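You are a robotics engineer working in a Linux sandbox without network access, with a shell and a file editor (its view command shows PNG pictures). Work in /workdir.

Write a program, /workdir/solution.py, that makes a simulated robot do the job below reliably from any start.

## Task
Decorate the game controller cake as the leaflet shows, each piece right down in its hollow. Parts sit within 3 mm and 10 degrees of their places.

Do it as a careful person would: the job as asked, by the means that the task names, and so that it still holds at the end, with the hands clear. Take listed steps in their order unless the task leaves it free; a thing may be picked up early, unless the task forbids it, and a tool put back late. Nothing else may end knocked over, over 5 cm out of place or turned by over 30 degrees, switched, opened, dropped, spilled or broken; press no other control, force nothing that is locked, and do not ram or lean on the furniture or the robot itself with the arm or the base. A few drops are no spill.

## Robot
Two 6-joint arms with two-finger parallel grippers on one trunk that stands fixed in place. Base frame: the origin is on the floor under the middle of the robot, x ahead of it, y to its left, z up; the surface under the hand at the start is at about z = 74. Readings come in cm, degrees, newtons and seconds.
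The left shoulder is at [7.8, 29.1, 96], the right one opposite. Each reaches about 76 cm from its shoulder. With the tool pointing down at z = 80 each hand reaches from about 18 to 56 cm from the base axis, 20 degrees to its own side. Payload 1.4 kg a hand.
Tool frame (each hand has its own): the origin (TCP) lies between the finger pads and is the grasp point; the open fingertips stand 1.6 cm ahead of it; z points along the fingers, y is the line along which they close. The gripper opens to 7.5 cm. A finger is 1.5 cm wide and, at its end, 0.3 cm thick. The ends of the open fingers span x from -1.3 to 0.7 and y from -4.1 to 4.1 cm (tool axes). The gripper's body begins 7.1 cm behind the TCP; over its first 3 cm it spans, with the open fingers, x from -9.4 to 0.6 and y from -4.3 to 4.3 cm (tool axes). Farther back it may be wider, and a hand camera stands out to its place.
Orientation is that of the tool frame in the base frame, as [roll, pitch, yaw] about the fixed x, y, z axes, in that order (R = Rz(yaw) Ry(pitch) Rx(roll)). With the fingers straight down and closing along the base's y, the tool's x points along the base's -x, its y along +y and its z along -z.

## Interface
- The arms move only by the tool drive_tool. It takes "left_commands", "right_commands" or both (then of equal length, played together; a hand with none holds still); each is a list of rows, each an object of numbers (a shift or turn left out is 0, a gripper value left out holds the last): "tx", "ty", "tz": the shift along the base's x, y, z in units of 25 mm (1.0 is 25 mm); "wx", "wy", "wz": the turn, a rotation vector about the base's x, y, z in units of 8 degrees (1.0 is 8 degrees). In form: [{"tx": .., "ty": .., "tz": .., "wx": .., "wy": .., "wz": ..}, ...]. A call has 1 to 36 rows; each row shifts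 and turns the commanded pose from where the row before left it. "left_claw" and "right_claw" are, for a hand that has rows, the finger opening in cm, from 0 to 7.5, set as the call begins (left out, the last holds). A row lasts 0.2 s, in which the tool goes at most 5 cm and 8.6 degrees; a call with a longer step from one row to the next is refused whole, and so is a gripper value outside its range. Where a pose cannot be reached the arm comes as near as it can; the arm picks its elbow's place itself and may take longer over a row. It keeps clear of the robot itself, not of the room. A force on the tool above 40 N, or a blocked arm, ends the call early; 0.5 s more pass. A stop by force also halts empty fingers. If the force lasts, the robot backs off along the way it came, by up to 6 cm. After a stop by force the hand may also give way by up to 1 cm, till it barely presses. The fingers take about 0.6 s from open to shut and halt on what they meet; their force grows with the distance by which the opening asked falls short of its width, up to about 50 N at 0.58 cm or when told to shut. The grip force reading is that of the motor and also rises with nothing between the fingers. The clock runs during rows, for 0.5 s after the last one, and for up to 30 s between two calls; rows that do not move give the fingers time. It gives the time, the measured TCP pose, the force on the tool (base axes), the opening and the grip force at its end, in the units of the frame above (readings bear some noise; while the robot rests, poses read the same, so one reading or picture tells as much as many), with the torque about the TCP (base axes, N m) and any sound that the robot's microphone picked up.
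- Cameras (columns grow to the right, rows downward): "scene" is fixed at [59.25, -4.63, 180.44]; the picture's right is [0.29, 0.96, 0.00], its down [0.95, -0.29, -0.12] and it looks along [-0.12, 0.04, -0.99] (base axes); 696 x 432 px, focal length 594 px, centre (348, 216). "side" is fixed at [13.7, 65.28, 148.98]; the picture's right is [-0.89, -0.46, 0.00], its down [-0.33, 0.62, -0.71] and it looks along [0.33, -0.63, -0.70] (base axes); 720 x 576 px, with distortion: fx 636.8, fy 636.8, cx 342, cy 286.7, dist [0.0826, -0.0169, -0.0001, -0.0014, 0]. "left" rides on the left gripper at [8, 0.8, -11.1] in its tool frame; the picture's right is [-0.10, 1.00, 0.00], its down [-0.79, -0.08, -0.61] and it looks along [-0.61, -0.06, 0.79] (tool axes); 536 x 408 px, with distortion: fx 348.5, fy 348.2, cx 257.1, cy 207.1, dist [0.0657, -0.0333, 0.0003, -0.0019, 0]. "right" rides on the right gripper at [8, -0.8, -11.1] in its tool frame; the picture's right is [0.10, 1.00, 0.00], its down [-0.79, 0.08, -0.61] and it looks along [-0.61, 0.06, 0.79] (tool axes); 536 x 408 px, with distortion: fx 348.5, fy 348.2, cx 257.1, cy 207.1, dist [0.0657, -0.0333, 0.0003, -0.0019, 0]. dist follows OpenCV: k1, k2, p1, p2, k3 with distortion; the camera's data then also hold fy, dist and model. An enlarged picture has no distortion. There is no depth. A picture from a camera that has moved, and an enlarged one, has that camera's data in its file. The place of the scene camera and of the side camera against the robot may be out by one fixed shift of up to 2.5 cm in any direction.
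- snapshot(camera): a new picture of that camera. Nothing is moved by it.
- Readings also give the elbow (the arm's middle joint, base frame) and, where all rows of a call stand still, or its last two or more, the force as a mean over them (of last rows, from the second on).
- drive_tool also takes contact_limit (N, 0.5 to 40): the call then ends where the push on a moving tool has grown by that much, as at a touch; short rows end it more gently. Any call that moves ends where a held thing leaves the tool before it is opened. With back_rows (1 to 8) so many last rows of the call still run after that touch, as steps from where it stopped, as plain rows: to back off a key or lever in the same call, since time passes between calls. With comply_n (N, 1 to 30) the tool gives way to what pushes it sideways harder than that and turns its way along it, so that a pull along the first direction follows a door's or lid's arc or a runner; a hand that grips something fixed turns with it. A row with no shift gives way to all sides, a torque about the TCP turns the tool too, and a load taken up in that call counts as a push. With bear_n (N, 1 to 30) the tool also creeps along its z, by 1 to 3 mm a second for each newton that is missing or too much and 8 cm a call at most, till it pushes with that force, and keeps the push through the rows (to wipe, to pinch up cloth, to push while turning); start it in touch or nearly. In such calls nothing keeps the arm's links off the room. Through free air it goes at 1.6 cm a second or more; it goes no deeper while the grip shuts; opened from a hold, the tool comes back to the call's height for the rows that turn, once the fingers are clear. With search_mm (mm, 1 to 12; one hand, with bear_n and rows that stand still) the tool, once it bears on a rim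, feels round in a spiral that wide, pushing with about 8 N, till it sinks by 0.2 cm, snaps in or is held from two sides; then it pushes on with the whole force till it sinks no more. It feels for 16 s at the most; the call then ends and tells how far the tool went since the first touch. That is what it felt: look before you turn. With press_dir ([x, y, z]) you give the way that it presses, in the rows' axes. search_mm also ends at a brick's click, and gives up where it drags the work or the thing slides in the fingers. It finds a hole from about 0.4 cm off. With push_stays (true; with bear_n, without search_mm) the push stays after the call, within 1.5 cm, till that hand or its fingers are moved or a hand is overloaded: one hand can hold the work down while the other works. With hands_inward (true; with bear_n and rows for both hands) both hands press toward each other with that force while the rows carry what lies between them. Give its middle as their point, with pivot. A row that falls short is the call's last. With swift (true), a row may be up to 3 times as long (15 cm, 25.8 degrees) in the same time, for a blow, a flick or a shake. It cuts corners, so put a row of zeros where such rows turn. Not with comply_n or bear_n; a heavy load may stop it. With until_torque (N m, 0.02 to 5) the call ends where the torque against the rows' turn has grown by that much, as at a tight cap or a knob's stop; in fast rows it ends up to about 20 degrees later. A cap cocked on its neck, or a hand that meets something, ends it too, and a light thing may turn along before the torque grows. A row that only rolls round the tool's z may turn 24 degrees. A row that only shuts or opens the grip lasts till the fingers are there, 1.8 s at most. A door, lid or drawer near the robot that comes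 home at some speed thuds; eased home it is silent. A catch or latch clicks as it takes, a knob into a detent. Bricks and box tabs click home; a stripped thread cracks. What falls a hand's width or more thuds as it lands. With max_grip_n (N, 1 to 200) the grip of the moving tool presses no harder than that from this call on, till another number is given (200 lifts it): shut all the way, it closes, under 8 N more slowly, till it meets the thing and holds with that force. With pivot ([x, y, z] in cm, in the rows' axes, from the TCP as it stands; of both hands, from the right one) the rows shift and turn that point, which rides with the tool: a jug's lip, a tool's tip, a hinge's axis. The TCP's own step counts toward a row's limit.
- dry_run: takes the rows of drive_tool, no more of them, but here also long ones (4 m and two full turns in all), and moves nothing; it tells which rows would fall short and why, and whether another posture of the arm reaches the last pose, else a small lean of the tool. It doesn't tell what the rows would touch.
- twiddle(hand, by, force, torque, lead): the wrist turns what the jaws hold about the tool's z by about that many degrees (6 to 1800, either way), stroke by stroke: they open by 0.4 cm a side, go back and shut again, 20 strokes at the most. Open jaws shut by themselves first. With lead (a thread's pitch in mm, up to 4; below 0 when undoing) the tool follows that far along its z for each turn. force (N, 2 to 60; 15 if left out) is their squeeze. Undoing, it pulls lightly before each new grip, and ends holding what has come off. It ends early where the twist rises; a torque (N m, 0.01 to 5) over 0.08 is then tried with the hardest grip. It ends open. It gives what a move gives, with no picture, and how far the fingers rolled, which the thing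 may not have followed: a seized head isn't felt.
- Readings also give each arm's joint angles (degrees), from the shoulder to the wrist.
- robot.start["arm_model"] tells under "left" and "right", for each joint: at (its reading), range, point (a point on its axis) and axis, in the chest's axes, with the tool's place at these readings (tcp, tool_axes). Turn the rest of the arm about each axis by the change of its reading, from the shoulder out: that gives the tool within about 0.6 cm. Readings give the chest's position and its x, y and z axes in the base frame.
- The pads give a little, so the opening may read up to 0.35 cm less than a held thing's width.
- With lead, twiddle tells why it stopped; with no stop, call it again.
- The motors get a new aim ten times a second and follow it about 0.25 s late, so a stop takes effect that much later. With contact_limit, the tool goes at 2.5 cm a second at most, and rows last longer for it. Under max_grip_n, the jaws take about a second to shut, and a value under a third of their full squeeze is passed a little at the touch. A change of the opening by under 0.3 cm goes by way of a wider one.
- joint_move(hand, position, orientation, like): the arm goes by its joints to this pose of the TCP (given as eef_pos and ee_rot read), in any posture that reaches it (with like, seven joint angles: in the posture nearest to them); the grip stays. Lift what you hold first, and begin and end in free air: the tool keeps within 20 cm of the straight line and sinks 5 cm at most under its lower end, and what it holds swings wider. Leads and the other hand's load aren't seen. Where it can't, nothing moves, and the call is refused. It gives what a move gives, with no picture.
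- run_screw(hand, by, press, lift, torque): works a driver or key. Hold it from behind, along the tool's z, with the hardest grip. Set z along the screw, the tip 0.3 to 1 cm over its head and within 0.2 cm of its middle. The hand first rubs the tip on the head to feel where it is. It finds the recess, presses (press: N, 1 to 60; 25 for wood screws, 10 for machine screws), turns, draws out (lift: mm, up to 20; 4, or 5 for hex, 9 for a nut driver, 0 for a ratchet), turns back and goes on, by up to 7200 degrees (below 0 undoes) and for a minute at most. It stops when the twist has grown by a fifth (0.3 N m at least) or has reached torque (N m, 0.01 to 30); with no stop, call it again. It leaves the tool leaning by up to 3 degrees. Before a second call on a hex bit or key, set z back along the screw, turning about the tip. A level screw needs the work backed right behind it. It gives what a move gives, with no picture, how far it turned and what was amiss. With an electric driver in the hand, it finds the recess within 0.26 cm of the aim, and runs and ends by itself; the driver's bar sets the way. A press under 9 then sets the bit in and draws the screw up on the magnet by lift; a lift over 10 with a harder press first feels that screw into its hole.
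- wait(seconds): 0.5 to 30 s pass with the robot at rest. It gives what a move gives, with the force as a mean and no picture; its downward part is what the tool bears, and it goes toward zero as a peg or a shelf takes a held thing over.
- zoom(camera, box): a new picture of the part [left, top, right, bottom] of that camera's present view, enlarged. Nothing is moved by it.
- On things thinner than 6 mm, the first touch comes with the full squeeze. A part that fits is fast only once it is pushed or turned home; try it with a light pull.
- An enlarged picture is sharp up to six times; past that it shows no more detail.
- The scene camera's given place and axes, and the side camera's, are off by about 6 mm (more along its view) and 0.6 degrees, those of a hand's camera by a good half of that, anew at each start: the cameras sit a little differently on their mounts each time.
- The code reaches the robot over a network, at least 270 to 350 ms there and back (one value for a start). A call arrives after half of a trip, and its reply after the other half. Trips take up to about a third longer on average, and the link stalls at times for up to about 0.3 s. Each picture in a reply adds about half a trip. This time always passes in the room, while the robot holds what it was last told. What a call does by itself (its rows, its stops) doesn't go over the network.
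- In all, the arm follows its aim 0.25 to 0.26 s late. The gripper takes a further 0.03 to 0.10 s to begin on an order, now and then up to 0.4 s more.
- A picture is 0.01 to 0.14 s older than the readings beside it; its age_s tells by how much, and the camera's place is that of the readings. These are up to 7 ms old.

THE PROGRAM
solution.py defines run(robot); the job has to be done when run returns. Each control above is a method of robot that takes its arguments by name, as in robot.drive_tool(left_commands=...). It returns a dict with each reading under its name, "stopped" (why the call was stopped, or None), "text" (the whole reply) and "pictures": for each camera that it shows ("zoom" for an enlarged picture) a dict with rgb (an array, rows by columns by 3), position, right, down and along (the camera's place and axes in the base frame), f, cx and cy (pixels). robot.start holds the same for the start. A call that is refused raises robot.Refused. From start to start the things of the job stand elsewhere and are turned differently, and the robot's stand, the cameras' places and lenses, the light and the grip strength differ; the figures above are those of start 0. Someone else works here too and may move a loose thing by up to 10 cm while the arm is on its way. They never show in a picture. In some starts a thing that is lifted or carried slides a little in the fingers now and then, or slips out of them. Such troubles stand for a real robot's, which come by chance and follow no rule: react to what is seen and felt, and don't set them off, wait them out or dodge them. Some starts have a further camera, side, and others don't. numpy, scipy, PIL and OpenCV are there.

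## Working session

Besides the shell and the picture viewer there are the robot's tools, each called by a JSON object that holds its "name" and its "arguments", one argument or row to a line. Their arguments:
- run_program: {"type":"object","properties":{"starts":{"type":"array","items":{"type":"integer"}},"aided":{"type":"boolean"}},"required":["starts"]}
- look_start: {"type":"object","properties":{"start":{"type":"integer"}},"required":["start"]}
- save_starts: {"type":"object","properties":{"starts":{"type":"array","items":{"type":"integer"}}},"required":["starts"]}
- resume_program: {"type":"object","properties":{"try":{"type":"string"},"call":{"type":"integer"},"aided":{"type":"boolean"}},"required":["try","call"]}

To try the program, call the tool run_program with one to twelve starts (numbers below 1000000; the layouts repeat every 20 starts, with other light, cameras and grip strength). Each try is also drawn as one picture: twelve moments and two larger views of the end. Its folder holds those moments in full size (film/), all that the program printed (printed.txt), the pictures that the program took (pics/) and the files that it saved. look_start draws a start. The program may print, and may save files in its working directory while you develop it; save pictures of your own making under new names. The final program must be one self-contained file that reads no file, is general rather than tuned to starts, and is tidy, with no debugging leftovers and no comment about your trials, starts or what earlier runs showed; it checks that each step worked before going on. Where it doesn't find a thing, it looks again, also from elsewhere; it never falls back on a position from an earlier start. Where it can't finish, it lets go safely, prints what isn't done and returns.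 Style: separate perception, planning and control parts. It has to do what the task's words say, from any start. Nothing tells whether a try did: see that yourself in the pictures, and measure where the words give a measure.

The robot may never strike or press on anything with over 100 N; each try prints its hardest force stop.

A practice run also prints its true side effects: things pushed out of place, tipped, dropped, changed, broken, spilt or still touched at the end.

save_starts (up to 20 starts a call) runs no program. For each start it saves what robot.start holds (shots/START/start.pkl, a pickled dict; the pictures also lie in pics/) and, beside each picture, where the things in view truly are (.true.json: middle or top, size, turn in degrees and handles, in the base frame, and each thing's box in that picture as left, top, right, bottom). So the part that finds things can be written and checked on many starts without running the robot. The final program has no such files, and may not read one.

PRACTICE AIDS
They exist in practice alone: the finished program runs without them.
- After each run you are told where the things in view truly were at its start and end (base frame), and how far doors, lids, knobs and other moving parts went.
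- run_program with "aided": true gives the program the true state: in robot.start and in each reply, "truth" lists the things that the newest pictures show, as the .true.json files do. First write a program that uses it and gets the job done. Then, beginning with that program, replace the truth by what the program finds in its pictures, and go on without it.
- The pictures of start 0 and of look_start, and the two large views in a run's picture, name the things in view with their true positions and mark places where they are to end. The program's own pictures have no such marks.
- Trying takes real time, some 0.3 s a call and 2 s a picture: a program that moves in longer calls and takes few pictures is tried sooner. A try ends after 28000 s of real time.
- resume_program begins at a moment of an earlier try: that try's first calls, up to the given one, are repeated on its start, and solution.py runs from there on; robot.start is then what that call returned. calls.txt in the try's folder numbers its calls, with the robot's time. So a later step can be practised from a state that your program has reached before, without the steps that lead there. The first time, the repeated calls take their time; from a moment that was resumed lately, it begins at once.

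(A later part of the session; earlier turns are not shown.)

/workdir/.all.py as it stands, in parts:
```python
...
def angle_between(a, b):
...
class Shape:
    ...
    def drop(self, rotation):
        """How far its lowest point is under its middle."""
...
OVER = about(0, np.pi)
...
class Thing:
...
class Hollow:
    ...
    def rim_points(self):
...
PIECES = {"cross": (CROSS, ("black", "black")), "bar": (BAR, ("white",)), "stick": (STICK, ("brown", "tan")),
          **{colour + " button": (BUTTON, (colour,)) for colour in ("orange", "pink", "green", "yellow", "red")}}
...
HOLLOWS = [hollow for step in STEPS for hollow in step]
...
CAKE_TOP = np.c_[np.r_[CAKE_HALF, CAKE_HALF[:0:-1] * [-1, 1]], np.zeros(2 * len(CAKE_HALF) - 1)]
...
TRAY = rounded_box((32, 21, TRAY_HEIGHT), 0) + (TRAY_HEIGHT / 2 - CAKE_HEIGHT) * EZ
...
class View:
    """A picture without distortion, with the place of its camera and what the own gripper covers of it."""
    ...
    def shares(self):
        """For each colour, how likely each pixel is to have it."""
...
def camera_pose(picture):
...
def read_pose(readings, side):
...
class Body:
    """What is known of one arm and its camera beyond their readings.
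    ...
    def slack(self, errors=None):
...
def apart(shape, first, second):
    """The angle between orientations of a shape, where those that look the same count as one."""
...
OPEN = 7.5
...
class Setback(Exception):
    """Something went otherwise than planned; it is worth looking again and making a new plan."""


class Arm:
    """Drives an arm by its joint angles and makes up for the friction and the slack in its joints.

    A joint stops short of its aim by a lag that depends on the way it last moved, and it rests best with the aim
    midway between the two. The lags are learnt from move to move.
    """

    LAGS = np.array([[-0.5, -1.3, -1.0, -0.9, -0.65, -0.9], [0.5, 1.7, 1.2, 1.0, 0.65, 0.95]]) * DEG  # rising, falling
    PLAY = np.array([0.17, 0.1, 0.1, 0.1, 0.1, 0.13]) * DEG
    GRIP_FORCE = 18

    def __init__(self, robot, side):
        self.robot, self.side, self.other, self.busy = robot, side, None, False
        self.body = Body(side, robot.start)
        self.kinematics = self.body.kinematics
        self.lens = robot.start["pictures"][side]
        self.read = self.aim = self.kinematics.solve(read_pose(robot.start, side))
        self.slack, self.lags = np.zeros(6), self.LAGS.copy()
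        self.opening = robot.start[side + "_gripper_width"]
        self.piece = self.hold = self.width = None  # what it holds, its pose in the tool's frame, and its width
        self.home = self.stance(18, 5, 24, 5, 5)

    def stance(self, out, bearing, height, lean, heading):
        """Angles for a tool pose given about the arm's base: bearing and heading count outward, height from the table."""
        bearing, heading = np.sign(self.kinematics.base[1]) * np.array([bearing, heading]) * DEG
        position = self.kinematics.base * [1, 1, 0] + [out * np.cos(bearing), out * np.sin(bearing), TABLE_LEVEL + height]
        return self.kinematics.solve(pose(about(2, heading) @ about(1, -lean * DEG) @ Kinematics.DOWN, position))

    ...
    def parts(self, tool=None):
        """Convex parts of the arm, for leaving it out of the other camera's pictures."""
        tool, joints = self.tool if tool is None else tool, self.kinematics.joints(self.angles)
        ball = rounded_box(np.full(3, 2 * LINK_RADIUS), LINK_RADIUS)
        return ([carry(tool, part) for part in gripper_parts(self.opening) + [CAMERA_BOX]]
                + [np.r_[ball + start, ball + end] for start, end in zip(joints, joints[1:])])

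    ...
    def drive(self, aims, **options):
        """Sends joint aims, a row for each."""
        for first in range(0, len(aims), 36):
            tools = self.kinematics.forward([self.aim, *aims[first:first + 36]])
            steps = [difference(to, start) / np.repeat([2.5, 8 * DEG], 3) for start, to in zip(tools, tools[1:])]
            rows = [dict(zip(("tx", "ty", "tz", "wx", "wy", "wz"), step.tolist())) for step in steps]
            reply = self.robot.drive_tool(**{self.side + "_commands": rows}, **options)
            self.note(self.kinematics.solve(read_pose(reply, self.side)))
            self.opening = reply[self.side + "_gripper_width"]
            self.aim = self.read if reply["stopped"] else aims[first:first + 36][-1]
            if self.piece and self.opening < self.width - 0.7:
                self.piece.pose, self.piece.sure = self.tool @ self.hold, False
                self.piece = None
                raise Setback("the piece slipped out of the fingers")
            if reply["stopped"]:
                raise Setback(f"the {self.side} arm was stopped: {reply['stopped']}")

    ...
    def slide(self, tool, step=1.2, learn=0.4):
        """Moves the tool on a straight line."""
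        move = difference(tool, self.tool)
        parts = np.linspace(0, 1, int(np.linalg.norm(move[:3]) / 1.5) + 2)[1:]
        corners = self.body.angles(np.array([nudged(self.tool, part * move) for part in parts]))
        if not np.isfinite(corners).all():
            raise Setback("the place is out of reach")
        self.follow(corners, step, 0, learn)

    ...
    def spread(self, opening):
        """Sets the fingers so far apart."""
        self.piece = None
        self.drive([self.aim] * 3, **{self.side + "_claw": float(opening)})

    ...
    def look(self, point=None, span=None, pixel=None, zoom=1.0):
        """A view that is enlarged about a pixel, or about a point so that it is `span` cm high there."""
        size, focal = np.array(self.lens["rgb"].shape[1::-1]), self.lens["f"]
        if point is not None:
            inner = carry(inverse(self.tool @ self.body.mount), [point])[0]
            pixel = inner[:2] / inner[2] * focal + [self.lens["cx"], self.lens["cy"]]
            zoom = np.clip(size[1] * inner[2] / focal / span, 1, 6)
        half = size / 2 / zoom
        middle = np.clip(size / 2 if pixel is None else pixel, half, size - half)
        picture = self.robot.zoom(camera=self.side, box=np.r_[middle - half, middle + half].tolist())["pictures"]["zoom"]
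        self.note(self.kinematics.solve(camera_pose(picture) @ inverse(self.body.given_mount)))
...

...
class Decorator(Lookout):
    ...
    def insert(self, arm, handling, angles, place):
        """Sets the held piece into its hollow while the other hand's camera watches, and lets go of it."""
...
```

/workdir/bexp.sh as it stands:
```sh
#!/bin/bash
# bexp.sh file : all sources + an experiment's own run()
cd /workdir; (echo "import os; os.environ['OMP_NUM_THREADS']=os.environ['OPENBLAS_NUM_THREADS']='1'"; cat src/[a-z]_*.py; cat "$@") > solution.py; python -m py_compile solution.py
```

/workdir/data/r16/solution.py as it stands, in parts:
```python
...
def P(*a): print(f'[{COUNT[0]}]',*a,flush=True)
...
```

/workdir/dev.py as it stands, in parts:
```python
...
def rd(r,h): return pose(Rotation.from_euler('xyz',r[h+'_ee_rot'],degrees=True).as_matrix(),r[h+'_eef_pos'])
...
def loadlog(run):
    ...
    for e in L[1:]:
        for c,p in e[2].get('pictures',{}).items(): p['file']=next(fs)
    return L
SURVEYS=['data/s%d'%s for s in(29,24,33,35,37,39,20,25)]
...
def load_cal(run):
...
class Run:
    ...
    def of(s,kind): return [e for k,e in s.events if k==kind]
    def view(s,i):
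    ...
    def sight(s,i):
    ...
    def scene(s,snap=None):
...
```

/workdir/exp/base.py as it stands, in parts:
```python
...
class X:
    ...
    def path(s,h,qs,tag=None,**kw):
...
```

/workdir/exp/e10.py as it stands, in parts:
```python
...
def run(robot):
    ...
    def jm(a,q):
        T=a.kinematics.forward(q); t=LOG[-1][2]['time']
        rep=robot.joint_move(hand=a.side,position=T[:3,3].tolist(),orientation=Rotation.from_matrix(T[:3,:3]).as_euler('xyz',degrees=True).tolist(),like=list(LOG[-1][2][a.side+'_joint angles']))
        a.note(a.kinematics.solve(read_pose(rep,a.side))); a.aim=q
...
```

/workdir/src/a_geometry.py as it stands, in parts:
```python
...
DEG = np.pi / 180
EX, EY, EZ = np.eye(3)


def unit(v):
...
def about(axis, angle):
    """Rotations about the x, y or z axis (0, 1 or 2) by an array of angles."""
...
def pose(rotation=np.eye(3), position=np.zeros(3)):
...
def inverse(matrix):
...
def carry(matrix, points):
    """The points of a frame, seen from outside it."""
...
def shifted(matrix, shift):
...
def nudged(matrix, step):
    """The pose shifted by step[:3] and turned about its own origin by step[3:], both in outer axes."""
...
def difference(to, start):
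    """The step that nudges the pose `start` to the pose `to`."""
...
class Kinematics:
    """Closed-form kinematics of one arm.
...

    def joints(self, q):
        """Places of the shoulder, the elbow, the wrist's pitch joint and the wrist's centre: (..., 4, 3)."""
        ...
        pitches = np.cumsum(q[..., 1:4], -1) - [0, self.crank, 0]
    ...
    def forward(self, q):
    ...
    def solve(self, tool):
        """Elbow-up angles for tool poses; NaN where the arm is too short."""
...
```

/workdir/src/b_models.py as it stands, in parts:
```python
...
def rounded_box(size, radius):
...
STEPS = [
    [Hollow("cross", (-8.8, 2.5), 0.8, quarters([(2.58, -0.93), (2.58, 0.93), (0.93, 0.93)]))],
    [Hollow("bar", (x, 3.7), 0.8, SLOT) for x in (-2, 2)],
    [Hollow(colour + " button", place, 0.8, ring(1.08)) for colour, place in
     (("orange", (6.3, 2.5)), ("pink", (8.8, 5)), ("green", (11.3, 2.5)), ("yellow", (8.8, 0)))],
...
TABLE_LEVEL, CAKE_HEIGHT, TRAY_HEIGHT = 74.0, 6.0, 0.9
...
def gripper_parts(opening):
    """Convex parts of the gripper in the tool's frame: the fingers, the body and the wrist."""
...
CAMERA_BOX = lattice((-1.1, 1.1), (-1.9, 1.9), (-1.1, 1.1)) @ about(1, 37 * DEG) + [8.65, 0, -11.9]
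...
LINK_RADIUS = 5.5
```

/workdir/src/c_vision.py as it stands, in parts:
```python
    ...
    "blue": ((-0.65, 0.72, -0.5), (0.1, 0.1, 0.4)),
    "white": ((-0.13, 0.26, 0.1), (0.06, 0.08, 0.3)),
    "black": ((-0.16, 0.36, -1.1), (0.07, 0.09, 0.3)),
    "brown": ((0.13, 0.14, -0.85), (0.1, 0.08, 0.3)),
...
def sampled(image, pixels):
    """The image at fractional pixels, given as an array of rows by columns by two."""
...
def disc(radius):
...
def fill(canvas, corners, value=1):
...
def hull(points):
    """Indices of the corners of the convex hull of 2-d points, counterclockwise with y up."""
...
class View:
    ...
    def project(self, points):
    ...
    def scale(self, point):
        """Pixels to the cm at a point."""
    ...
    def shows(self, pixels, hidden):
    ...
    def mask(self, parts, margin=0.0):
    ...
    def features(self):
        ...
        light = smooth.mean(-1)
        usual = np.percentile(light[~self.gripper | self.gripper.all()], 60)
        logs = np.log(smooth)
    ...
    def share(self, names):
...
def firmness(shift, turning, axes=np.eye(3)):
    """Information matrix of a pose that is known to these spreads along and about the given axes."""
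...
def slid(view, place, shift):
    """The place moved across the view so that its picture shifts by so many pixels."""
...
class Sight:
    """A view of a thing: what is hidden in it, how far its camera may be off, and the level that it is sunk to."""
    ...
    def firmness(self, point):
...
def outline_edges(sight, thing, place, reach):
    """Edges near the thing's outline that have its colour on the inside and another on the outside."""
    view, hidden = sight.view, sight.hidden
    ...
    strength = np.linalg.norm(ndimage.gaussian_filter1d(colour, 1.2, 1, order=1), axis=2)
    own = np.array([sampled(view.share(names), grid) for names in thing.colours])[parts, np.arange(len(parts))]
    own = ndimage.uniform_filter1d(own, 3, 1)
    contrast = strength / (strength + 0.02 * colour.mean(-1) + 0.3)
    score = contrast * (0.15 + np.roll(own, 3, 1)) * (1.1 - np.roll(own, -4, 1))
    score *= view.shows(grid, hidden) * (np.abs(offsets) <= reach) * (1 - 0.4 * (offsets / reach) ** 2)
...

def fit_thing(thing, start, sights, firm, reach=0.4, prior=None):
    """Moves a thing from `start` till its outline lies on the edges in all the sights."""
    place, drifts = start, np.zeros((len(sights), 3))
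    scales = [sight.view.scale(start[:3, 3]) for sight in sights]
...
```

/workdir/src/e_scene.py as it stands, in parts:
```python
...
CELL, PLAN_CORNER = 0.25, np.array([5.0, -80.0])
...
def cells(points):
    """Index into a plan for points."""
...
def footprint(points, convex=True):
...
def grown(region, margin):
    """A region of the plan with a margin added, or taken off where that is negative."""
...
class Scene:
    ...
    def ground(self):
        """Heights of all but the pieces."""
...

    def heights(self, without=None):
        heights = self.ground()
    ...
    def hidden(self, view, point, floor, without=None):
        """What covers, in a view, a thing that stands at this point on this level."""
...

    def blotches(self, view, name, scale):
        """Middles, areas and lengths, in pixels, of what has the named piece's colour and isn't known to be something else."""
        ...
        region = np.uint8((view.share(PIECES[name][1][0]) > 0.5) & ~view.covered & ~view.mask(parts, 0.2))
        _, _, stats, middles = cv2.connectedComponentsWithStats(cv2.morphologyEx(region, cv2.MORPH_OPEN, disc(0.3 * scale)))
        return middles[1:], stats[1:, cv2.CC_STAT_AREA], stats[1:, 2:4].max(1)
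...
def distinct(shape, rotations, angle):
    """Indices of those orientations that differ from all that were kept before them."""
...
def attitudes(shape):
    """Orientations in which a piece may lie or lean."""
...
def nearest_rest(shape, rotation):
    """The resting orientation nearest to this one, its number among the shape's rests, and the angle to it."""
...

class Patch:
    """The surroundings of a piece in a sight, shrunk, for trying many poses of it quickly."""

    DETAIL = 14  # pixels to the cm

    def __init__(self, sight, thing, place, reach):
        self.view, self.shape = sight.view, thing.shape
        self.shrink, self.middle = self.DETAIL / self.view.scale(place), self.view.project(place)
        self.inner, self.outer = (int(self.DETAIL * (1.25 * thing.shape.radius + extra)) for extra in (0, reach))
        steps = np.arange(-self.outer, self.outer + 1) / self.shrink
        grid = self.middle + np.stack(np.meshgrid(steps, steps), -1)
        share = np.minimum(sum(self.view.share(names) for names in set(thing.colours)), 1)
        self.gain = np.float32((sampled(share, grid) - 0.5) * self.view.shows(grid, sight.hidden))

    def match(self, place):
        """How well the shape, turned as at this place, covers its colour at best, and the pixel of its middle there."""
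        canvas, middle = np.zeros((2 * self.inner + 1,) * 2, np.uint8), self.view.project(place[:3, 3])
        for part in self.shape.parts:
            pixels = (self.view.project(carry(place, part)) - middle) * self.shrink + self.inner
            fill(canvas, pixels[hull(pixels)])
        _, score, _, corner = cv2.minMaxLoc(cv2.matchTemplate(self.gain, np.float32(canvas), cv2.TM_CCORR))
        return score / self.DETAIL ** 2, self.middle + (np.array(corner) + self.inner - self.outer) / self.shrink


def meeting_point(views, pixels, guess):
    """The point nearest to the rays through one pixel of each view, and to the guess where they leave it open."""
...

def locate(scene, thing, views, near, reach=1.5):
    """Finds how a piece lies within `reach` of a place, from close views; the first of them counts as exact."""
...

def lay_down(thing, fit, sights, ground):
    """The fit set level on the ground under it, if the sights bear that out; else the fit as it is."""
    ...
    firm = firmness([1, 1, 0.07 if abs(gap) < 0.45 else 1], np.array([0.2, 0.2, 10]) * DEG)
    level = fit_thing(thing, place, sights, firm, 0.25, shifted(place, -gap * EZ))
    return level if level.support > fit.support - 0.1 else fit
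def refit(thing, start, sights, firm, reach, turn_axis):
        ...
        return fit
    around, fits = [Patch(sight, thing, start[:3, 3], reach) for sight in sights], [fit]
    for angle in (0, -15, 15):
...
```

View /workdir/view/a.png

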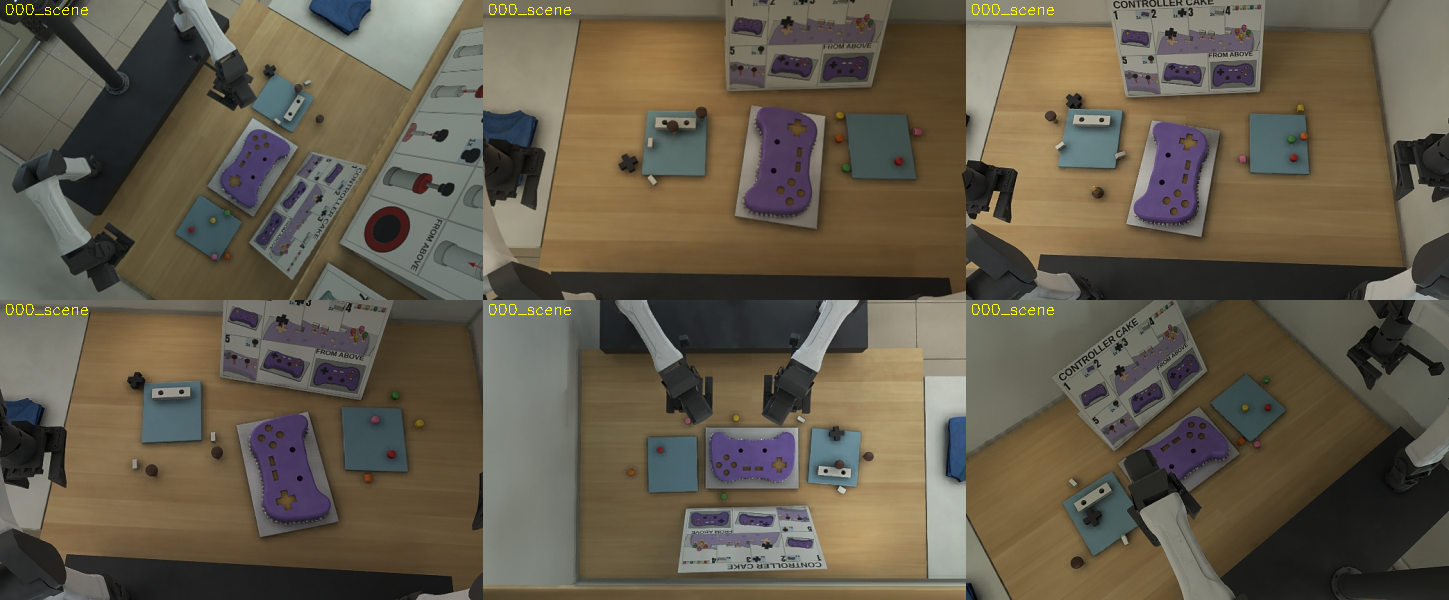

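```bash
cd /workdir
cat > src/h_control.py <<'E'

# =====================================================================================================================
# Control: driving one arm, its gripper and its camera.
# =====================================================================================================================


class Setback(Exception):
    """Something went otherwise than planned; it is worth looking again and making a new plan."""


class Arm:
    """Drives an arm by its joint angles and makes up for the friction and the slack in its joints.

    A joint stays where it is while its aim is within a band about it, whose middle is off by a sag. So a move is
    aimed at the far edge of the band, and ends with the aim back in the middle. Both are learnt from move to move.
    """

    BAND = np.array([0.5, 1.3, 0.95, 0.78, 0.72, 0.9]) * DEG  # half widths
    SCATTER = np.array([0.12, 0.27, 0.35, 0.27, 0.1, 0.15]) * DEG  # of where a joint stops
    PLAY = np.array([0.17, 0.1, 0.1, 0.1, 0.1, 0.13]) * DEG
    GRIP_FORCE = 22

    def __init__(self, robot, side):
        self.robot, self.side, self.other = robot, side, None
        self.body = Body(side, robot.start)
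        self.kinematics = self.body.kinematics
        lens = robot.start["pictures"][side]
        self.picture_size, self.focal, self.centre = np.array(lens["rgb"].shape[1::-1]), lens["f"], (lens["cx"], lens["cy"])
        self.read = self.aim = self.kinematics.solve(read_pose(robot.start, side))
        self.slack, self.band, self.sag = np.zeros(6), self.BAND, np.zeros(6)
        self.opening = robot.start[side + "_gripper_width"]
        self.piece = self.hold = self.width = None  # what it holds, its pose in the tool's frame, and its width
        self.home = self.stance(18, 5, 24, 5, 5)

    def stance(self, out, bearing, height, lean, heading):
        """Angles for a tool pose given about the arm's base: bearing and heading count outward, height from the table."""
        bearing, heading = np.sign(self.kinematics.base[1]) * np.array([bearing, heading]) * DEG
        position = self.kinematics.base * [1, 1, 0] + [out * np.cos(bearing), out * np.sin(bearing), TABLE_LEVEL + height]
        return self.kinematics.solve(pose(about(2, heading) @ about(1, -lean * DEG) @ Kinematics.DOWN, position))

    @property
    def angles(self):
        return self.read - self.slack * self.body.slack()

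    @property
    def tool(self):
        return self.body.tool(self.angles)

    def load_points(self):
        return carry(self.hold, self.piece.shape.points) if self.piece else np.zeros((0, 3))

    def parts(self, tool=None):
        """Convex parts of the arm, for leaving it out of the other camera's pictures."""
        tool, joints = self.tool if tool is None else tool, self.kinematics.joints(self.angles)
        ball = rounded_box(np.full(3, 2 * LINK_RADIUS), LINK_RADIUS)
        return ([carry(tool, part) for part in gripper_parts(self.opening) + [CAMERA_BOX]]
                + [np.r_[ball + start, ball + end] for start, end in zip(joints, joints[1:])])

    def call(self, control, **arguments):
        try:
            return getattr(self.robot, control)(**arguments)
        except self.robot.Refused as refusal:
            raise Setback(f"{control} was refused: {refusal}") from refusal

    def note(self, tool):
        read = self.kinematics.solve(tool)
        self.slack = np.clip(self.slack + (read - self.read) / self.PLAY, -1, 1)
        self.read = read

    def take_in(self, reply, aim):
        """Notes the reply to a move that was to end at this aim."""
        self.note(read_pose(reply, self.side))
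        self.opening = reply[self.side + "_gripper_width"]
        self.aim = self.read if reply["stopped"] else aim
        if self.piece and self.opening < self.width - 0.7:
            raise Setback(f"the {self.lose().name} slipped out of the fingers")
        if reply["stopped"]:
            raise Setback(f"the {self.side} arm was stopped: {reply['stopped']}")

    def lose(self):
        """Takes the piece as no longer held, and as being somewhere near where it was. Returns it."""
        piece, self.piece = self.piece, None
        piece.pose, piece.sure = self.tool @ self.hold, False
        return piece

    def drive(self, aims, **options):
        """Sends joint aims, a row for each."""
        for first in range(0, len(aims), 36):
            tools = self.kinematics.forward([self.aim, *aims[first:first + 36]])
            steps = [difference(to, start) / np.repeat([2.5, 8 * DEG], 3) for start, to in zip(tools, tools[1:])]
            rows = [dict(zip(("tx", "ty", "tz", "wx", "wy", "wz"), step.tolist())) for step in steps]
            self.take_in(self.call("drive_tool", **{self.side + "_commands": rows}, **options), aims[first + len(rows) - 1])

    def rows_to(self, start, goal, step):
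        """Aims from one aim to another, so that the tool goes at most `step` cm and twice as many degrees a row."""
        tools = self.kinematics.forward(np.linspace(start, goal, 9))
        moves = 8 * np.array([difference(to, at) for at, to in zip(tools, tools[1:])])
        size = max(np.linalg.norm(moves[:, :3], axis=1).max(), np.linalg.norm(moves[:, 3:], axis=1).max() / DEG / 2,
                   np.abs(goal - start).max() / DEG / 2)
        return list(np.linspace(start, goal, int(size / step) + 2)[1:])

    def follow(self, corners, step, pause=0, free=True):
        """Moves the joints straight from corner to corner, with so many rows of rest at each. Returns their misses.

        The bands are learnt only from a move that is meant to be free of any touch.
        """
        aims, at, ways = [self.aim], self.angles, np.zeros(6)
        for corner in corners:
            turned = (np.abs(corner - at) > 0.005 * DEG) & (np.sign(corner - at) != ways)
            ways = np.where(turned, np.sign(corner - at), ways)
            if turned.any():
                aims += self.rows_to(aims[-1], at - self.sag + ways * self.band * np.where(turned, 0.8, 1), 3.5)
            aims += self.rows_to(aims[-1], corner - self.sag + ways * self.band, step)
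            aims, at = aims + [aims[-1]] * pause, corner
        self.drive(aims[1:] + [aims[-1]] * (2 - pause) + self.rows_to(aims[-1], at - self.sag, 3.5))
        misses = self.angles - at
        if free:
            lesson = np.clip(misses, -0.8 * DEG, 0.8 * DEG)
            self.sag = np.clip(self.sag + 0.25 * lesson * (ways != 0), -1.5 * DEG, 1.5 * DEG)
            self.band = np.clip(self.band - 0.12 * lesson * ways, 0.5 * self.BAND, 1.7 * self.BAND)
        return misses

    def swing(self, corners):
        """A long move through free air. If it ends far off, the robot has lost count of the rows and is told the pose anew."""
        if np.abs(self.follow(corners, 3.0 if self.piece else 3.8, 1)).max() > 1.6 * DEG:
            tool = self.kinematics.forward(self.aim)
            turned = Rotation.from_matrix(tool[:3, :3]).as_euler("xyz", degrees=True)
            self.take_in(self.call("joint_move", hand=self.side, position=tool[:3, 3].tolist(), orientation=turned.tolist(),
                                   like=self.kinematics.to_readings(self.aim).tolist()), self.aim)
            self.follow(corners[-1:], 1.5)

    def line(self, start, goal):
        """Corners that take the tool straight from one pose to another."""
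        move = difference(goal, start)
        parts = np.linspace(0, 1, int(np.linalg.norm(move[:3]) / 1.5) + 2)[1:]
        corners = self.body.angles(np.array([nudged(start, part * move) for part in parts]))
        if not np.isfinite(corners).all():
            raise Setback("the place is out of reach")
        return list(corners)

    def slide(self, tool, step=1.2, free=True):
        self.follow(self.line(self.tool, tool), step, free=free)

    def correction(self, goal, frame, tolerances, loose=()):
        """The joint steps that best bring a frame that rides on the tool to the goal.

        Only those joints are used whose moving is worth their scatter; that of the loose joints doesn't count.
        """
        now, free = self.tool @ frame, np.isin(np.arange(6), loose)
        miss = difference(goal, now) / tolerances
        slopes = np.array([difference(self.body.tool(self.angles + 1e-3 * way) @ frame, now) for way in np.eye(6)]).T
        slopes, options = slopes / 1e-3 / tolerances[:, None], []
        for chosen in itertools.product((False, True), repeat=6):
            used = np.array(chosen) | free
            step = used * np.linalg.lstsq(np.r_[slopes * used, np.eye(6) / (5 * DEG)], np.r_[miss, np.zeros(6)], rcond=None)[0]
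            scatter = np.sum((slopes * (used & ~free) * self.SCATTER / 2) ** 2)
            options.append((np.sum((slopes @ step - miss) ** 2) + scatter + 0.7 * np.any(used & ~free), step))
        return min(options, key=lambda option: option[0])[1]

    def trim(self, goal, frame, tolerances, loose=()):
        """Brings a frame that rides on the tool to within tolerances of a goal nearby, but for what the loose joints can do."""
        for _ in range(5):
            step = np.where(np.isin(np.arange(6), loose), 0, self.correction(goal, frame, tolerances, loose))
            if not step.any():
                break
            self.follow([self.angles + 0.85 * step], 1.0)

    def dip(self, goal, frame, tolerances, depth):
        """Lowers a frame to the goal by the shoulder alone, which keeps it on a known arc, and then straight on down."""
        corner = self.angles + self.correction(goal, frame, tolerances, [SHOULDER]) * np.eye(6)[SHOULDER]
        tool = self.body.tool(corner)
        self.follow([corner] + self.line(tool, shifted(tool, -depth * EZ)), 0.25, 1, False)

    def wriggle(self, tool):
        """Presses toward a pose while the aims circle about it, so that a piece that bears on a rim slips in."""
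        aims = []
        for angle in np.arange(1, 25) * 45 * DEG:
            way = self.body.angles(shifted(tool, 0.2 * about(2, angle)[:, 0])) - self.body.angles(tool)
            aims.append(self.body.angles(tool) - self.sag + way + self.band * np.tanh(way / (0.3 * DEG)) * angle / (6 * np.pi))
        aims = [aim + self.band * np.eye(6)[SHOULDER] for aim in aims]
        self.drive(self.rows_to(self.aim, aims[0], 1.0) + aims[1:])
        self.ease()

    def ease(self):
        """Stops pressing."""
        self.drive(self.rows_to(self.aim, self.angles - self.sag, 1.0))

    def spread(self, opening):
        """Sets the fingers so far apart."""
        self.piece = None
        self.drive([self.aim] * 3, **{self.side + "_claw": float(min(opening, OPEN))})

    def shut(self):
        self.drive([self.aim] * 6, **{self.side + "_claw": 0.0}, max_grip_n=self.GRIP_FORCE)

    def look(self, point=None, span=None, pixel=None, zoom=1.0):
        """A view that is enlarged about a pixel, or about a point so that it is `span` cm high there."""
        size = self.picture_size
        if point is not None:
            inner = carry(inverse(self.tool @ self.body.mount), [point])[0]
            pixel, zoom = inner[:2] / inner[2] * self.focal + self.centre, np.clip(size[1] * inner[2] / self.focal / span, 1, 6)
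        half = size / 2 / zoom
        middle = np.clip(size / 2 if pixel is None else pixel, half, size - half)
        picture = self.call("zoom", camera=self.side, box=np.r_[middle - half, middle + half].tolist())["pictures"]["zoom"]
        self.note(camera_pose(picture) @ inverse(self.body.given_mount))
        return View(picture, self.body, np.r_[self.read, self.slack], self.opening, self.other.parts())
E
python - <<'E'
import re
s=open('/workdir/src/a_geometry.py').read()
s=s.replace('''    def joints(self, q):''','''    def to_readings(self, q):
        return np.insert(self.sign * q / DEG + self.zero, 2, 0)

    def joints(self, q):''')
s=s.replace("EX, EY, EZ = np.eye(3)\n","EX, EY, EZ = np.eye(3)\nSHOULDER = 1  # the number of the first pitch joint\n")
open('/workdir/src/a_geometry.py','w').write(s)
s=open('/workdir/src/b_models.py').read()
s=s.replace('(-8.8, 2.5), 0.8,','(-8.8, 2.5), 0.6,').replace('(x, 3.7), 0.8,','(x, 3.7), 0.6,').replace('place, 0.8, ring','place, 0.6, ring')
open('/workdir/src/b_models.py','w').write(s)
E
python - <<'E'
import sys; sys.path.insert(0,'/workdir')
import os; os.chdir('/workdir')
from dev import *
R=Run('data/r16')
for h in R.B:
    K=R.B[h].kinematics; print(K.to_readings(K.solve(rd(R.start,h))),R.start[h+'_joint angles'])
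import pickle
st=pickle.load(open('shots/9/start.pkl','rb')); print(json.load(open('shots/9/pics/000_scene.true.json'))['things'][:3])
E
```

```text
[28.32 10.42  0.   93.65 75.43 89.7  27.72] [28.4, 10.4, 0.0, 93.7, 75.4, 89.7, 27.8]
[32.01 16.77  0.   85.9  76.87 89.81 31.31] [32.0, 16.8, 0.0, 86.0, 76.9, 89.8, 31.3]
[{'name': 'controller cake', 'centre': [40.4, 13.5, 77.0], 'size': [32.0, 21.0, 6.0], 'yaw': 172.0, 'tilt': 0, 'foot_top_z': [74.0, 80.0], 'box': [231, 173, 366, 342]}, {'name': 'pink sugar button', 'centre': [46.0, -5.7, 75.0], 'size': [2.0, 2.0, 1.9], 'yaw': 5.0, 'tilt': 90, 'foot_top_z': [73.6, 76.4], 'box': [393, 224, 403, 234]}, {'name': 'green sugar button', 'centre': [52.2, -20.1, 75.9], 'size': [2.0, 2.0, 1.9], 'yaw': -171.0, 'tilt': 0, 'foot_top_z': [75.0, 76.9], 'box': [463, 195, 475, 207]}]
```

```bash
cd /workdir && cat > t22.py <<'E'
from dev import *
R=Run('data/r16')
for e in R.of('look')[::2]:
    v=R.view(e); w=(v.shares['wood']>.7)&~v.covered; L=v.image.mean(-1)+6
    o=f"{e['n']}{e['side'][0]} p60 {np.percentile(L[~v.gripper],60):.0f}"
    for c in('wood','white','purple','teal'):
        w=(v.shares[c]>.7)&~v.covered
        if w.sum()>2000: o+=f" {c[:2]} {np.median(L[w]):.0f}"
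    print(o,end=' | ')
print()
for run in SURVEYS:
    st,B,V,cake,W=load_cal(run); o=[]
    for v in V:
        w=(v.shares['wood']>.7)&~v.covered
        if w.sum()>2000: o.append(v.side[0]+'%.0f'%np.median(v.image.mean(-1)[w]+6))
    print(run,' '.join(o))
E
python t22.py
```

```text
1l p60 110 wo 110 wh 130 pu 73 te 95 | 3l p60 103 wo 103 wh 112 pu 73 te 95 | 5l p60 89 wo 87 wh 94 pu 75 te 95 | 7r p60 73 wo 71 te 72 | 9r p60 78 wo 73 wh 101 pu 71 te 75 | 11l p60 71 wo 68 wh 81 pu 67 te 66 | 13l p60 83 wo 75 wh 105 pu 75 te 71 | 15r p60 84 wo 97 wh 107 pu 66 te 98 | 17l p60 100 wo 99 wh 132 te 83 | 19l p60 92 wo 96 wh 109 te 82 | 21l p60 93 wo 100 te 77 | 23l p60 103 wo 103 wh 142 te 85 | 25l p60 98 wo 95 wh 133 te 98 | 27r p60 74 wo 73 wh 77 | 29r p60 81 wo 80 te 78 | 31r p60 71 wo 71 te 73 | 33r p60 71 wo 69 te 73 | 35l p60 89 wo 89 te 89 | 37l p60 71 wo 84 wh 91 pu 69 te 89 | 39l p60 74 wo 89 wh 92 pu 69 te 94 | 41l p60 77 wo 92 wh 95 pu 71 te 96 | 43l p60 71 wo 81 wh 89 pu 67 te 87 | 45l p60 109 wo 107 wh 154 te 107 | 47l p60 72 wo 69 wh 78 pu 70 | 49l p60 74 wo 73 wh 82 pu 72 | 51l p60 74 wo 73 wh 81 pu 72 | 53l p60 70 wo 69 wh 78 pu 67 | 55l p60 71 wo 70 wh 79 pu 68 | 57l p60 88 wo 89 wh 101 te 81 | 59l p60 84 wo 79 wh 107 | 61l p60 87 wo 85 wh 96 | 63l p60 99 wo 95 wh 122 | 65r p60 77 wo 76 wh 113 | 67l p60 78 wo 77 wh 97 | 69l p60 73 wo 64 wh 95 pu 68 | 
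data/s29 l115 l99 l107 l87 l76 l81 l76 l88 l80 l102 l119 l106 l111 l92 r78 r75 r74 r72 r79 r83 r76 r105 r98 r79 r64 r71 r73 r73
data/s24 l106 l101 l104 l94 l88 l99 l62 l64 l65 l105 l89 l98 l111 l89 r70 r69 r61 r94 r75 r79 r69 r92 r99 r64 r70 r69 r62 r64
data/s33 l101 l111 l112 l93 l105 l94 l82 l84 l79 l110 l91 l98 l109 l91 r84 r83 r74 r91 r83 r85 r85 r94 r106 r66 r71 r72 r83 r69
data/s35 l119 l130 l141 l101 l103 l103 l82 l87 l78 l111 l139 l108 l112 l128 l122 r71 r70 r68 r74 r84 r80 r65 r82 r85 r76 r64 r51 r68
data/s37 l120 l111 l105 l84 l81 l82 l86 l72 l77 l105 l101 l107 l120 l108 r79 r78 r80 r77 r96 r84 r121 r134 r119 r81 r74 r91 r75 r73
data/s39 l118 l107 l125 l81 l90 l89 l81 l83 l80 l124 l119 l95 l99 l132 r98 r91 r83 r87 r103 r97 r128 r122 r112 r91 r82 r79 r88 r80
data/s20 l115 l111 l121 l85 l93 l95 l77 l82 l81 l122 l108 l93 l109 l105 r79 r77 r83 r84 r83 r77 r75 r117 r95 r65 r76 r77 r79 r76
data/s25 l114 l115 l117 l92 l89 l86 l94 l93 l94 l121 l107 l94 l111 l123 r88 r92 r90 r94 r92 r94 r87 r123 r107 r87 r89 r90 r89 r82
```

```bash
cd /workdir && python - <<'E'
s=open('src/c_vision.py').read()
s=s.replace('"white": ((-0.13, 0.26, 0.1), (0.06, 0.08, 0.3)),','"white": ((-0.13, 0.26, 0.05), (0.06, 0.08, 0.38)),').replace('"black": ((-0.16, 0.36, -1.1),','"black": ((-0.16, 0.36, -1.15),')
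s=s.replace("usual = np.percentile(light[~self.gripper | self.gripper.all()], 60)","usual = np.clip(np.percentile(light[~self.gripper | self.gripper.all()], 60), 60, 150)")
s=s.replace('''    """Edges near the thing's outline that have its colour on the inside and another on the outside."""''','''    """Edges near the thing's outline that have its colour inside and, unless the background shares it, another outside."""''')
s=s.replace('''    own = np.array([sampled(view.share(names), grid) for names in thing.colours])[parts, np.arange(len(parts))]
    own = ndimage.uniform_filter1d(own, 3, 1)
''','''    beyond = pixels[:, None] + view.scale(place[:3, 3]) * np.array([0.6, 0.9, 1.2])[:, None] * normals[:, None]
    own, behind = (np.array([sampled(view.share(names), at) for names in thing.colours])[parts, np.arange(len(parts))]
                   for at in (grid, beyond))
    own, behind = ndimage.uniform_filter1d(own, 3, 1), np.median(behind, 1, keepdims=True)
''')
s=s.replace("(1.1 - np.roll(own, -4, 1))","(1.1 - np.roll(own, -4, 1) * (1 - 0.55 * behind))")
s=s.replace('''def fit_thing(thing, start, sights, firm, reach=0.4, prior=None):
    """Moves a thing from `start` till its outline lies on the edges in all the sights."""
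    place, drifts = start, np.zeros((len(sights), 3))''','''def fit_thing(thing, start, sights, firm, reach=0.4, prior=None, drifts=None):
    """Moves a thing from `start` till its outline lies on the edges in all the sights."""
    place, drifts = start, np.zeros((len(sights), 3)) if drifts is None else drifts''')
open('src/c_vision.py','w').write(s)

s=open('src/e_scene.py').read()
s=s.replace('''    def heights(self, without=None):''','''    def floors(self):
        """Heights to which a piece can sink, where the holders and the cake count as hollow."""
        heights = self.ground()
        for holder in self.holders:
            heights[grown(footprint(holder.parts()[0]), 0.3)] = holder.parts()[0][:, 2].min()
        for hollow in HOLLOWS:
            heights[footprint(carry(self.cake, hollow.rim_points()))] = self.cake[2, 3] - hollow.depth
        return heights

    def heights(self, without=None):''')
a=s.index("    def blotches("); b=s.index("        _, _, stats, middles")
s=s[:a]+'''    def lookalikes(self, view, name):
        """Where a view shows what is known and may be taken for the named piece."""
        parts = [part for piece in self.pieces if piece.sure and piece.name == name for part in piece.parts()]
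        if name in ("bar", "cross"):
            parts += [carry(self.cake, TRAY)] + [holder.parts()[0] for holder in self.holders]
        return view.mask(parts, 0.2) & ~view.mask([carry(self.cake, CAKE_TOP)], 0) | view.mask(
            [part for part in parts if part[:, 2].max() > self.cake[2, 3]], 0.2)

    def blotches(self, view, name, scale):
        """Middles, areas and lengths, in pixels, of what has the named piece's colour and isn't known to be something else."""
        region = np.uint8((view.share(PIECES[name][1][0]) > 0.5) & ~view.covered & ~self.lookalikes(view, name))
'''+s[b:]
a=s.index("class Patch:"); b=s.index("def meeting_point")
s=s[:a]+'''class Patch:
    """The surroundings of a piece in a sight, shrunk, for trying many poses of its main colour quickly."""

    DETAIL = 14  # pixels to the cm

    def __init__(self, view, hidden, thing, place, reach):
        self.view, self.middle, self.shrink = view, view.project(place), self.DETAIL / view.scale(place)
        self.parts = [part for part, names in zip(thing.shape.parts, thing.colours) if names == thing.colours[0]]
        self.inner, self.outer = (int(self.DETAIL * (1.25 * thing.shape.radius + extra)) for extra in (0, reach))
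        steps = np.arange(-self.outer, self.outer + 1) / self.shrink
        grid = self.middle + np.stack(np.meshgrid(steps, steps), -1)
        self.gain = np.float32((sampled(view.share(thing.colours[0]), grid) - 0.5) * view.shows(grid, hidden) - 0.02)

    def match(self, place):
        """How well the shape, turned as at this place, covers its colour at best, and the pixel of its middle there."""
        canvas, middle = np.zeros((2 * self.inner + 1,) * 2, np.uint8), self.view.project(place[:3, 3])
        for part in self.parts:
            pixels = (self.view.project(carry(place, part)) - middle) * self.shrink + self.inner
            fill(canvas, pixels[hull(pixels)])
        _, score, _, corner = cv2.minMaxLoc(cv2.matchTemplate(self.gain, np.float32(canvas), cv2.TM_CCORR))
        return score / self.DETAIL ** 2, self.middle + (np.array(corner) + self.inner - self.outer) / self.shrink


'''+s[b:]
a=s.index("def locate("); b=s.index("def lay_down")
s=s[:a]+'''class Footing:
    """Judges whether a piece could stay at a pose."""

    def __init__(self, scene):
        self.ground = scene.ground()
        self.high, self.low = cv2.dilate(self.ground, disc(0.5 / CELL)), cv2.erode(scene.floors(), disc(0.5 / CELL))

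    def oddness(self, shape, place):
        """From 0 to about 0.4: how far it floats or is sunk in, and how far it leans with nothing to lean on."""
        points = carry(place, shape.points)
        high, low = self.high[cells(points)], self.low[cells(points)]
        adrift = max((points[:, 2] - high).min(), (low - points[:, 2]).max())
        leaning = min(nearest_rest(shape, place[:3, :3])[2] / (20 * DEG), 1)
        return np.clip(0.3 * (adrift - 0.35), 0, 0.3) + leaning * (0.04 if high.max() - low.min() > 0.5 else 0.12)


def locate(scene, thing, views, near, reach):
    """Finds how a piece lies within `reach` of a place, from close views; the first of them counts as exact.

    Returns the fit, and by how much it is better than that of any other way of lying.
    """
    shape, footing = thing.shape, Footing(scene)
    floor = footing.ground[cells(near)]
    sights = [Sight(view, scene.hidden(view, near, floor, thing), 0.001 if view is views[0] else 0.12) for view in views]
    around = [Patch(sight.view, sight.hidden | scene.lookalikes(sight.view, thing.name), thing, near, reach) for sight in sights]
    guesses = []
    for rotation in attitudes(shape):
        scores, pixels = zip(*(patch.match(pose(rotation, near)) for patch in around))
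        place = pose(rotation, meeting_point(views, pixels, np.r_[near[:2], floor + shape.drop(rotation)]))
        shown = np.array([slid(view, place, pixel - view.project(place[:3, 3]))[:3, 3] for view, pixel in zip(views, pixels)])
        score = sum(scores) / len(views) - np.sum((shown - place[:3, 3]) ** 2) - 2 * footing.oddness(shape, place)
        guesses.append((score, pose(rotation, shown[0]), shown - shown[0]))
    guesses = sorted(guesses, key=lambda guess: -guess[0])[:60]
    picked = distinct(shape, np.array([place[:3, :3] for _, place, _ in guesses]), 30 * DEG)[:6]
    starts = [guesses[index][1:] for index in picked]
    fits = [fit_thing(thing, place, sights, firmness(1, 12 * DEG), drifts=drifts) for place, drifts in starts]

    def merit(fit):
        return fit.support - footing.oddness(shape, fit.place) - 0.2 * np.sum(fit.drifts ** 2) / len(views)

    if shape.round:
        fits.append(turned_over(thing, max(fits, key=merit), sights))
    best = max(fits, key=merit)
    rivals = [merit(fit) for fit in fits if apart(shape, fit.place[:3, :3], best.place[:3, :3]) > 25 * DEG]
    return lay_down(thing, best, sights, footing.ground), merit(best) - max(rivals, default=0)


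def turned_over(thing, fit, sights):
    """The fit of a round thing whose main part is at the same place, but the other way up."""
    middle = thing.shape.parts[0][:, 2].min() + thing.shape.parts[0][:, 2].max()
    return fit_thing(thing, fit.place @ pose(OVER, middle * EZ), sights, firmness(1, 12 * DEG), 0.25, drifts=fit.drifts)


'''+s[b:]
s=s.replace("level = fit_thing(thing, place, sights, firm, 0.25, shifted(place, -gap * EZ))","level = fit_thing(thing, place, sights, firm, 0.25, shifted(place, -gap * EZ), fit.drifts)")
s=s.replace("[Patch(sight, thing, start[:3, 3], reach) for sight in sights]","[Patch(sight.view, sight.hidden, thing, start[:3, 3], reach) for sight in sights]")
open('src/e_scene.py','w').write(s)
E
cat t15.py
```

```text
from dev import *
from multiprocessing import Pool
cv2.setNumThreads(1)
NAMES={'sugar cross':'cross','sugar bar':'bar','chocolate thumb stick':'stick',**{c+' sugar button':c+' button' for c in('orange','pink','green','yellow','red')}}
def one(run):
    st,B,V,cake,W=load_cal(run); t0=time.time()
    S=[v for v in V if v.tag in('survey','cake')]
    sc=Scene(cake,S); o=[run+' holders %d'%len(sc.holders)]; ims=[]
    Wi=inverse(W)
    for v in V:
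        if not isinstance(v.tag,dict): continue
        n=NAMES[v.tag['name']]; th=Thing(n,*PIECES[n]); c=carry(W,np.array([v.tag['centre']]))[0]
        sp=sc.spot(v,n)
        if not sp: o.append(n+' NOSPOT'); continue
        near=min(sp,key=lambda s:np.linalg.norm(s[0]-c))[0]
        oth=[u for u in S if u.shows(u.project(c)+np.array([[0,0],[25,0],[-25,0],[0,25],[0,-25]]),sc.hidden(u,c,74)).all()]
        oth=sorted(oth,key=lambda u:-angle_between(u.pose[:3,3]-c,v.pose[:3,3]-c)*u.scale(c))[:1]
        t0=time.time(); f=locate(sc,th,oth+[v],near); P=Wi@f.place
        _,r,tl=nearest_rest(th.shape,f.place[:3,:3])
        o.append('%s %s tilt %.0f/%d s%.2f'%(n[:3],np.round(P[:3,3]-v.tag['centre'],1),angle_between(P[:3,2],EZ)/DEG,v.tag['tilt'],f.support)+('' if th.shape.round else ' dy%.0f'%(wrapped(4*(np.arctan2(P[1,0],P[0,0])-v.tag['yaw']*DEG))/4/DEG)))
        im=draw_thing(bgr(v),v,th.shape,f.place); p=v.project(f.place[:3,3]).astype(int); p=np.clip(p,120,v.size-120)
        ims.append(cv2.resize(im[p[1]-120:p[1]+120,p[0]-120:p[0]+120],(160,160),interpolation=cv2.INTER_AREA))
    return ' | '.join(o)+' t%.1f'%(time.time()-t0),(ims+[ims[0]*0]*10)[:10]
print([len(attitudes(s)) for s in(BUTTON,BAR,CROSS,STICK)])
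with Pool(2) as p: R=p.map(one,SURVEYS)
for o,_ in R: print(o)
mont(sum([r[1] for r in R],[]),'view/a.png',10)
```

```bash
cd /workdir && python - <<'E'
s=open('src/e_scene.py').read()
a=s.index("    def lookalikes("); b=s.index("    def blotches(")
s=s[:a]+'''    def lookalikes(self, view, name):
        """Where a view shows what is known and may be taken for the named piece."""
        known = view.mask([part for piece in self.pieces if piece.sure and piece.name == name for part in piece.parts()], 0.2)
        if name in ("bar", "cross"):
            known |= view.mask([carry(self.cake, TRAY)], 0.2) & ~view.mask([carry(self.cake, CAKE_TOP)])
            known |= view.mask([holder.parts()[0] for holder in self.holders], 0.2)
        return known

'''+s[b:]
open('src/e_scene.py','w').write(s)
s=open('t15.py').read()
s=s.replace("f=locate(sc,th,oth+[v],near);","f,mg=locate(sc,th,[v]+oth,near,1.5+(n=='stick'));").replace("s%.2f'%","s%.2f m%.2f'%").replace("f.support)+(","f.support,mg)+(")
s=s.replace("        o.append('%s %s tilt","        if mg<.05 or np.linalg.norm(P[:3,3]-v.tag['centre'])>.5 or abs(min(angle_between(P[:3,2],EZ)/DEG,180 if th.shape.round else 180-angle_between(P[:3,2],EZ)/DEG)-v.tag['tilt'])>8: o.append('%s %s tilt")
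open('t15.py','w').write(s)
E
OMP_NUM_THREADS=1 python t15.py; cat > t23.py <<'E'
from dev import *
# redo locate events of a run
R=Run(sys.argv[1]); ns=list(map(int,sys.argv[2:]))
for e in R.of('locate'):
    if ns and e['views'][-1]['n'] not in ns: continue
    sc=R.scene(e['scene']); th=sc.pieces[e['index']] if e['index'] is not None else Thing(e['name'],*PIECES[e['name']]); th.sure=False
    t=time.time(); f,m=locate(sc,th,[R.view(i) for i in e['views']],e['near'],e['reach'])
    print(e['views'][-1]['n'],e['name'],f.place[:3,3],'tilt %.0f'%(angle_between(f.place[:3,2],EZ)/DEG),np.round(f.supports,2),'m %.2f'%m,f.drifts[1:].ravel(),'t %.1f'%(time.time()-t))
E
OMP_NUM_THREADS=1 python t23.py data/r16
```

```text
[62, 144, 96, 59]
data/s29 holders 1 | cro [ 0.3 -0.4 -0. ] tilt 0/0 s0.97 m0.68 dy-1 | pin [-0.2 -0.1 -0. ] tilt 90/90 s0.85 m0.04 | gre [-0.3 -0.2  0. ] tilt 180/0 s0.82 m0.01 | yel [-0.2 -0.2 -0. ] tilt 90/90 s0.91 m0.00 | ora [-0.2 -0.2  0. ] tilt 0/0 s0.94 m0.00 | red [-0.2 -0.2  0.1] tilt 0/0 s0.94 m0.00 t0.7
data/s24 holders 1 | sti [ 0.4 -0.2 -0.2] tilt 104/0 s0.39 m0.08 | sti [-0.1 -0.3  0. ] tilt 14/0 s0.34 m0.03 | gre [ 0.  -0.2 -0. ] tilt 0/0 s0.87 m0.00 | yel [ 0.  -0.2 -0.1] tilt 180/0 s0.89 m0.00 | ora [-0.  -0.2 -0.1] tilt 180/0 s0.84 m0.01 | red [ 0.1 -0.2  0.1] tilt 0/0 s0.94 m0.00 t0.8
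data/s33 holders 1 | cro [ 0.2 -0.2 -0.4] tilt 12/13 s0.95 m0.33 dy-1 | sti [0.4 0.6 0.1] tilt 17/0 s0.42 m0.09 | pin [-0.3  0.2  0. ] tilt 0/0 s0.91 m0.00 | gre [-0.4  0.1 -0.1] tilt 0/0 s0.79 m0.00 | yel [-0.4  0.1 -0.1] tilt 0/0 s0.81 m0.01 | ora [-0.3  0.3  0. ] tilt 90/90 s0.82 m0.00 | red [-0.4  0.2  0. ] tilt 0/0 s0.92 m0.00 t0.6
data/s35 holders 1 | yel [ 0.  -0.  -0.1] tilt 180/0 s0.80 m0.00 | sti [-0.5  0.1  0.7] tilt 45/76 s0.60 m0.32 | pin [0.4 0.  0.1] tilt 0/0 s0.94 m0.00 | gre [ 0.1 -0.2  0.1] tilt 180/0 s0.77 m0.02 | ora [ 0.3 -0.1  0.1] tilt 0/0 s0.94 m0.00 | red [ 0.4 -0.   0.1] tilt 0/0 s0.92 m0.00 t0.8
data/s37 holders 1 | sti [-0.2 -0.1  0.7] tilt 96/0 s0.43 m0.03 | pin [ 0.1 -0.1 -0.1] tilt 0/0 s0.86 m0.00 | gre [-0.1 -0.  -0.1] tilt 0/0 s0.70 m0.01 | yel [ 0.1 -0.  -0.1] tilt 180/0 s0.81 m0.00 | ora [ 0.   0.  -0.1] tilt 0/0 s0.83 m0.00 | red [ 0.1 -0.2  0. ] tilt 0/0 s0.93 m0.00 t0.6
data/s39 holders 1 | bar [0.  0.1 0. ] tilt 22/31 s0.73 m0.02 dy2 | pin [ 0.3 -0.  -0.1] tilt 0/0 s0.82 m0.00 | gre [0.3 0.  0.1] tilt 0/180 s0.86 m0.00 | yel [ 0.3 -0.2  0. ] tilt 0/0 s0.94 m0.00 | ora [ 0.1  0.  -0. ] tilt 90/90 s0.82 m0.04 | red [ 0.  -0.1  0. ] tilt 180/0 s0.91 m0.01 t0.7
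data/s20 holders 1 | sti [ 0.  -0.5  0.1] tilt 18/0 s0.41 m0.31 | gre [-0.3  0.1 -0.1] tilt 180/0 s0.77 m0.00 | yel [ 0.2  0.3 -0.1] tilt 0/0 s0.91 m0.01 | ora [ 0.1 -0.  -0.1] tilt 180/0 s0.91 m0.00 | red [0.2 0.1 0.1] tilt 0/0 s0.94 m0.00 t0.6
data/s25 holders 1 | bar [-0.4 -0.2  0.3] tilt 29/31 s0.78 m0.12 dy-1 | sti [-0.1  0.1  3.3] tilt 180/0 s0.62 m0.00 | pin [ 0.1  0.4 -0.1] tilt 0/0 s0.85 m0.02 | gre [0.2 0.4 0. ] tilt 0/0 s0.85 m0.01 | yel [ 0.2  0.3 -0.1] tilt 0/0 s0.88 m0.02 | ora [ 0.6  0.3 -0.1] tilt 0/0 s0.88 m0.00 | red [0.4 0.1 0.1] tilt 0/0 s0.94 m0.00 t0.6
18 stick [59.6  39.62 76.27] tilt 0 [0.84 0.92] m 0.47 [ 0.01 -0.03  0.01] t 2.1
20 bar [51.7  36.81 75.76] tilt 0 [0.93 0.74] m 0.28 [0.17 0.13 0.17] t 2.3
22 cross [41.64 34.25 75.85] tilt 0 [0.89 0.87] m 0.86 [0.06 0.   0.17] t 2.2
24 stick [60.32 26.68 78.07] tilt 26 [0.34 0.  ] m 0.18 [0. 0. 0.] t 1.8
26 bar [34.86 23.51 74.89] tilt 0 [0.89 0.9 ] m 0.45 [ 0.01 -0.12  0.07] t 2.0
28 orange button [35.11 -2.5  75.02] tilt 0 [0.81 0.89] m 0.07 [0.05 0.11 0.2 ] t 1.3
30 pink button [ 36.5  -17.25  74.94] tilt 0 [0.92 0.43] m 0.01 [0.05 0.13 0.06] t 1.4
32 green button [ 35.4  -21.97  74.98] tilt 0 [0.86 0.86] m 0.02 [ 0.07 -0.19  0.05] t 1.3
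34 yellow button [ 63.19 -30.06  74.74] tilt 0 [0.92 0.92] m 0.07 [-0.06 -0.36 -0.18] t 1.3
61 bar [25.63  8.6  74.64] tilt 90 [0.94 0.92] m 0.39 [-0.17  0.04  0.09] t 2.1
66 bar [31.38 -8.96 74.91] tilt 0 [0.71 0.9 ] m 0.54 [ 0.01 -0.01  0.06] t 2.0
```

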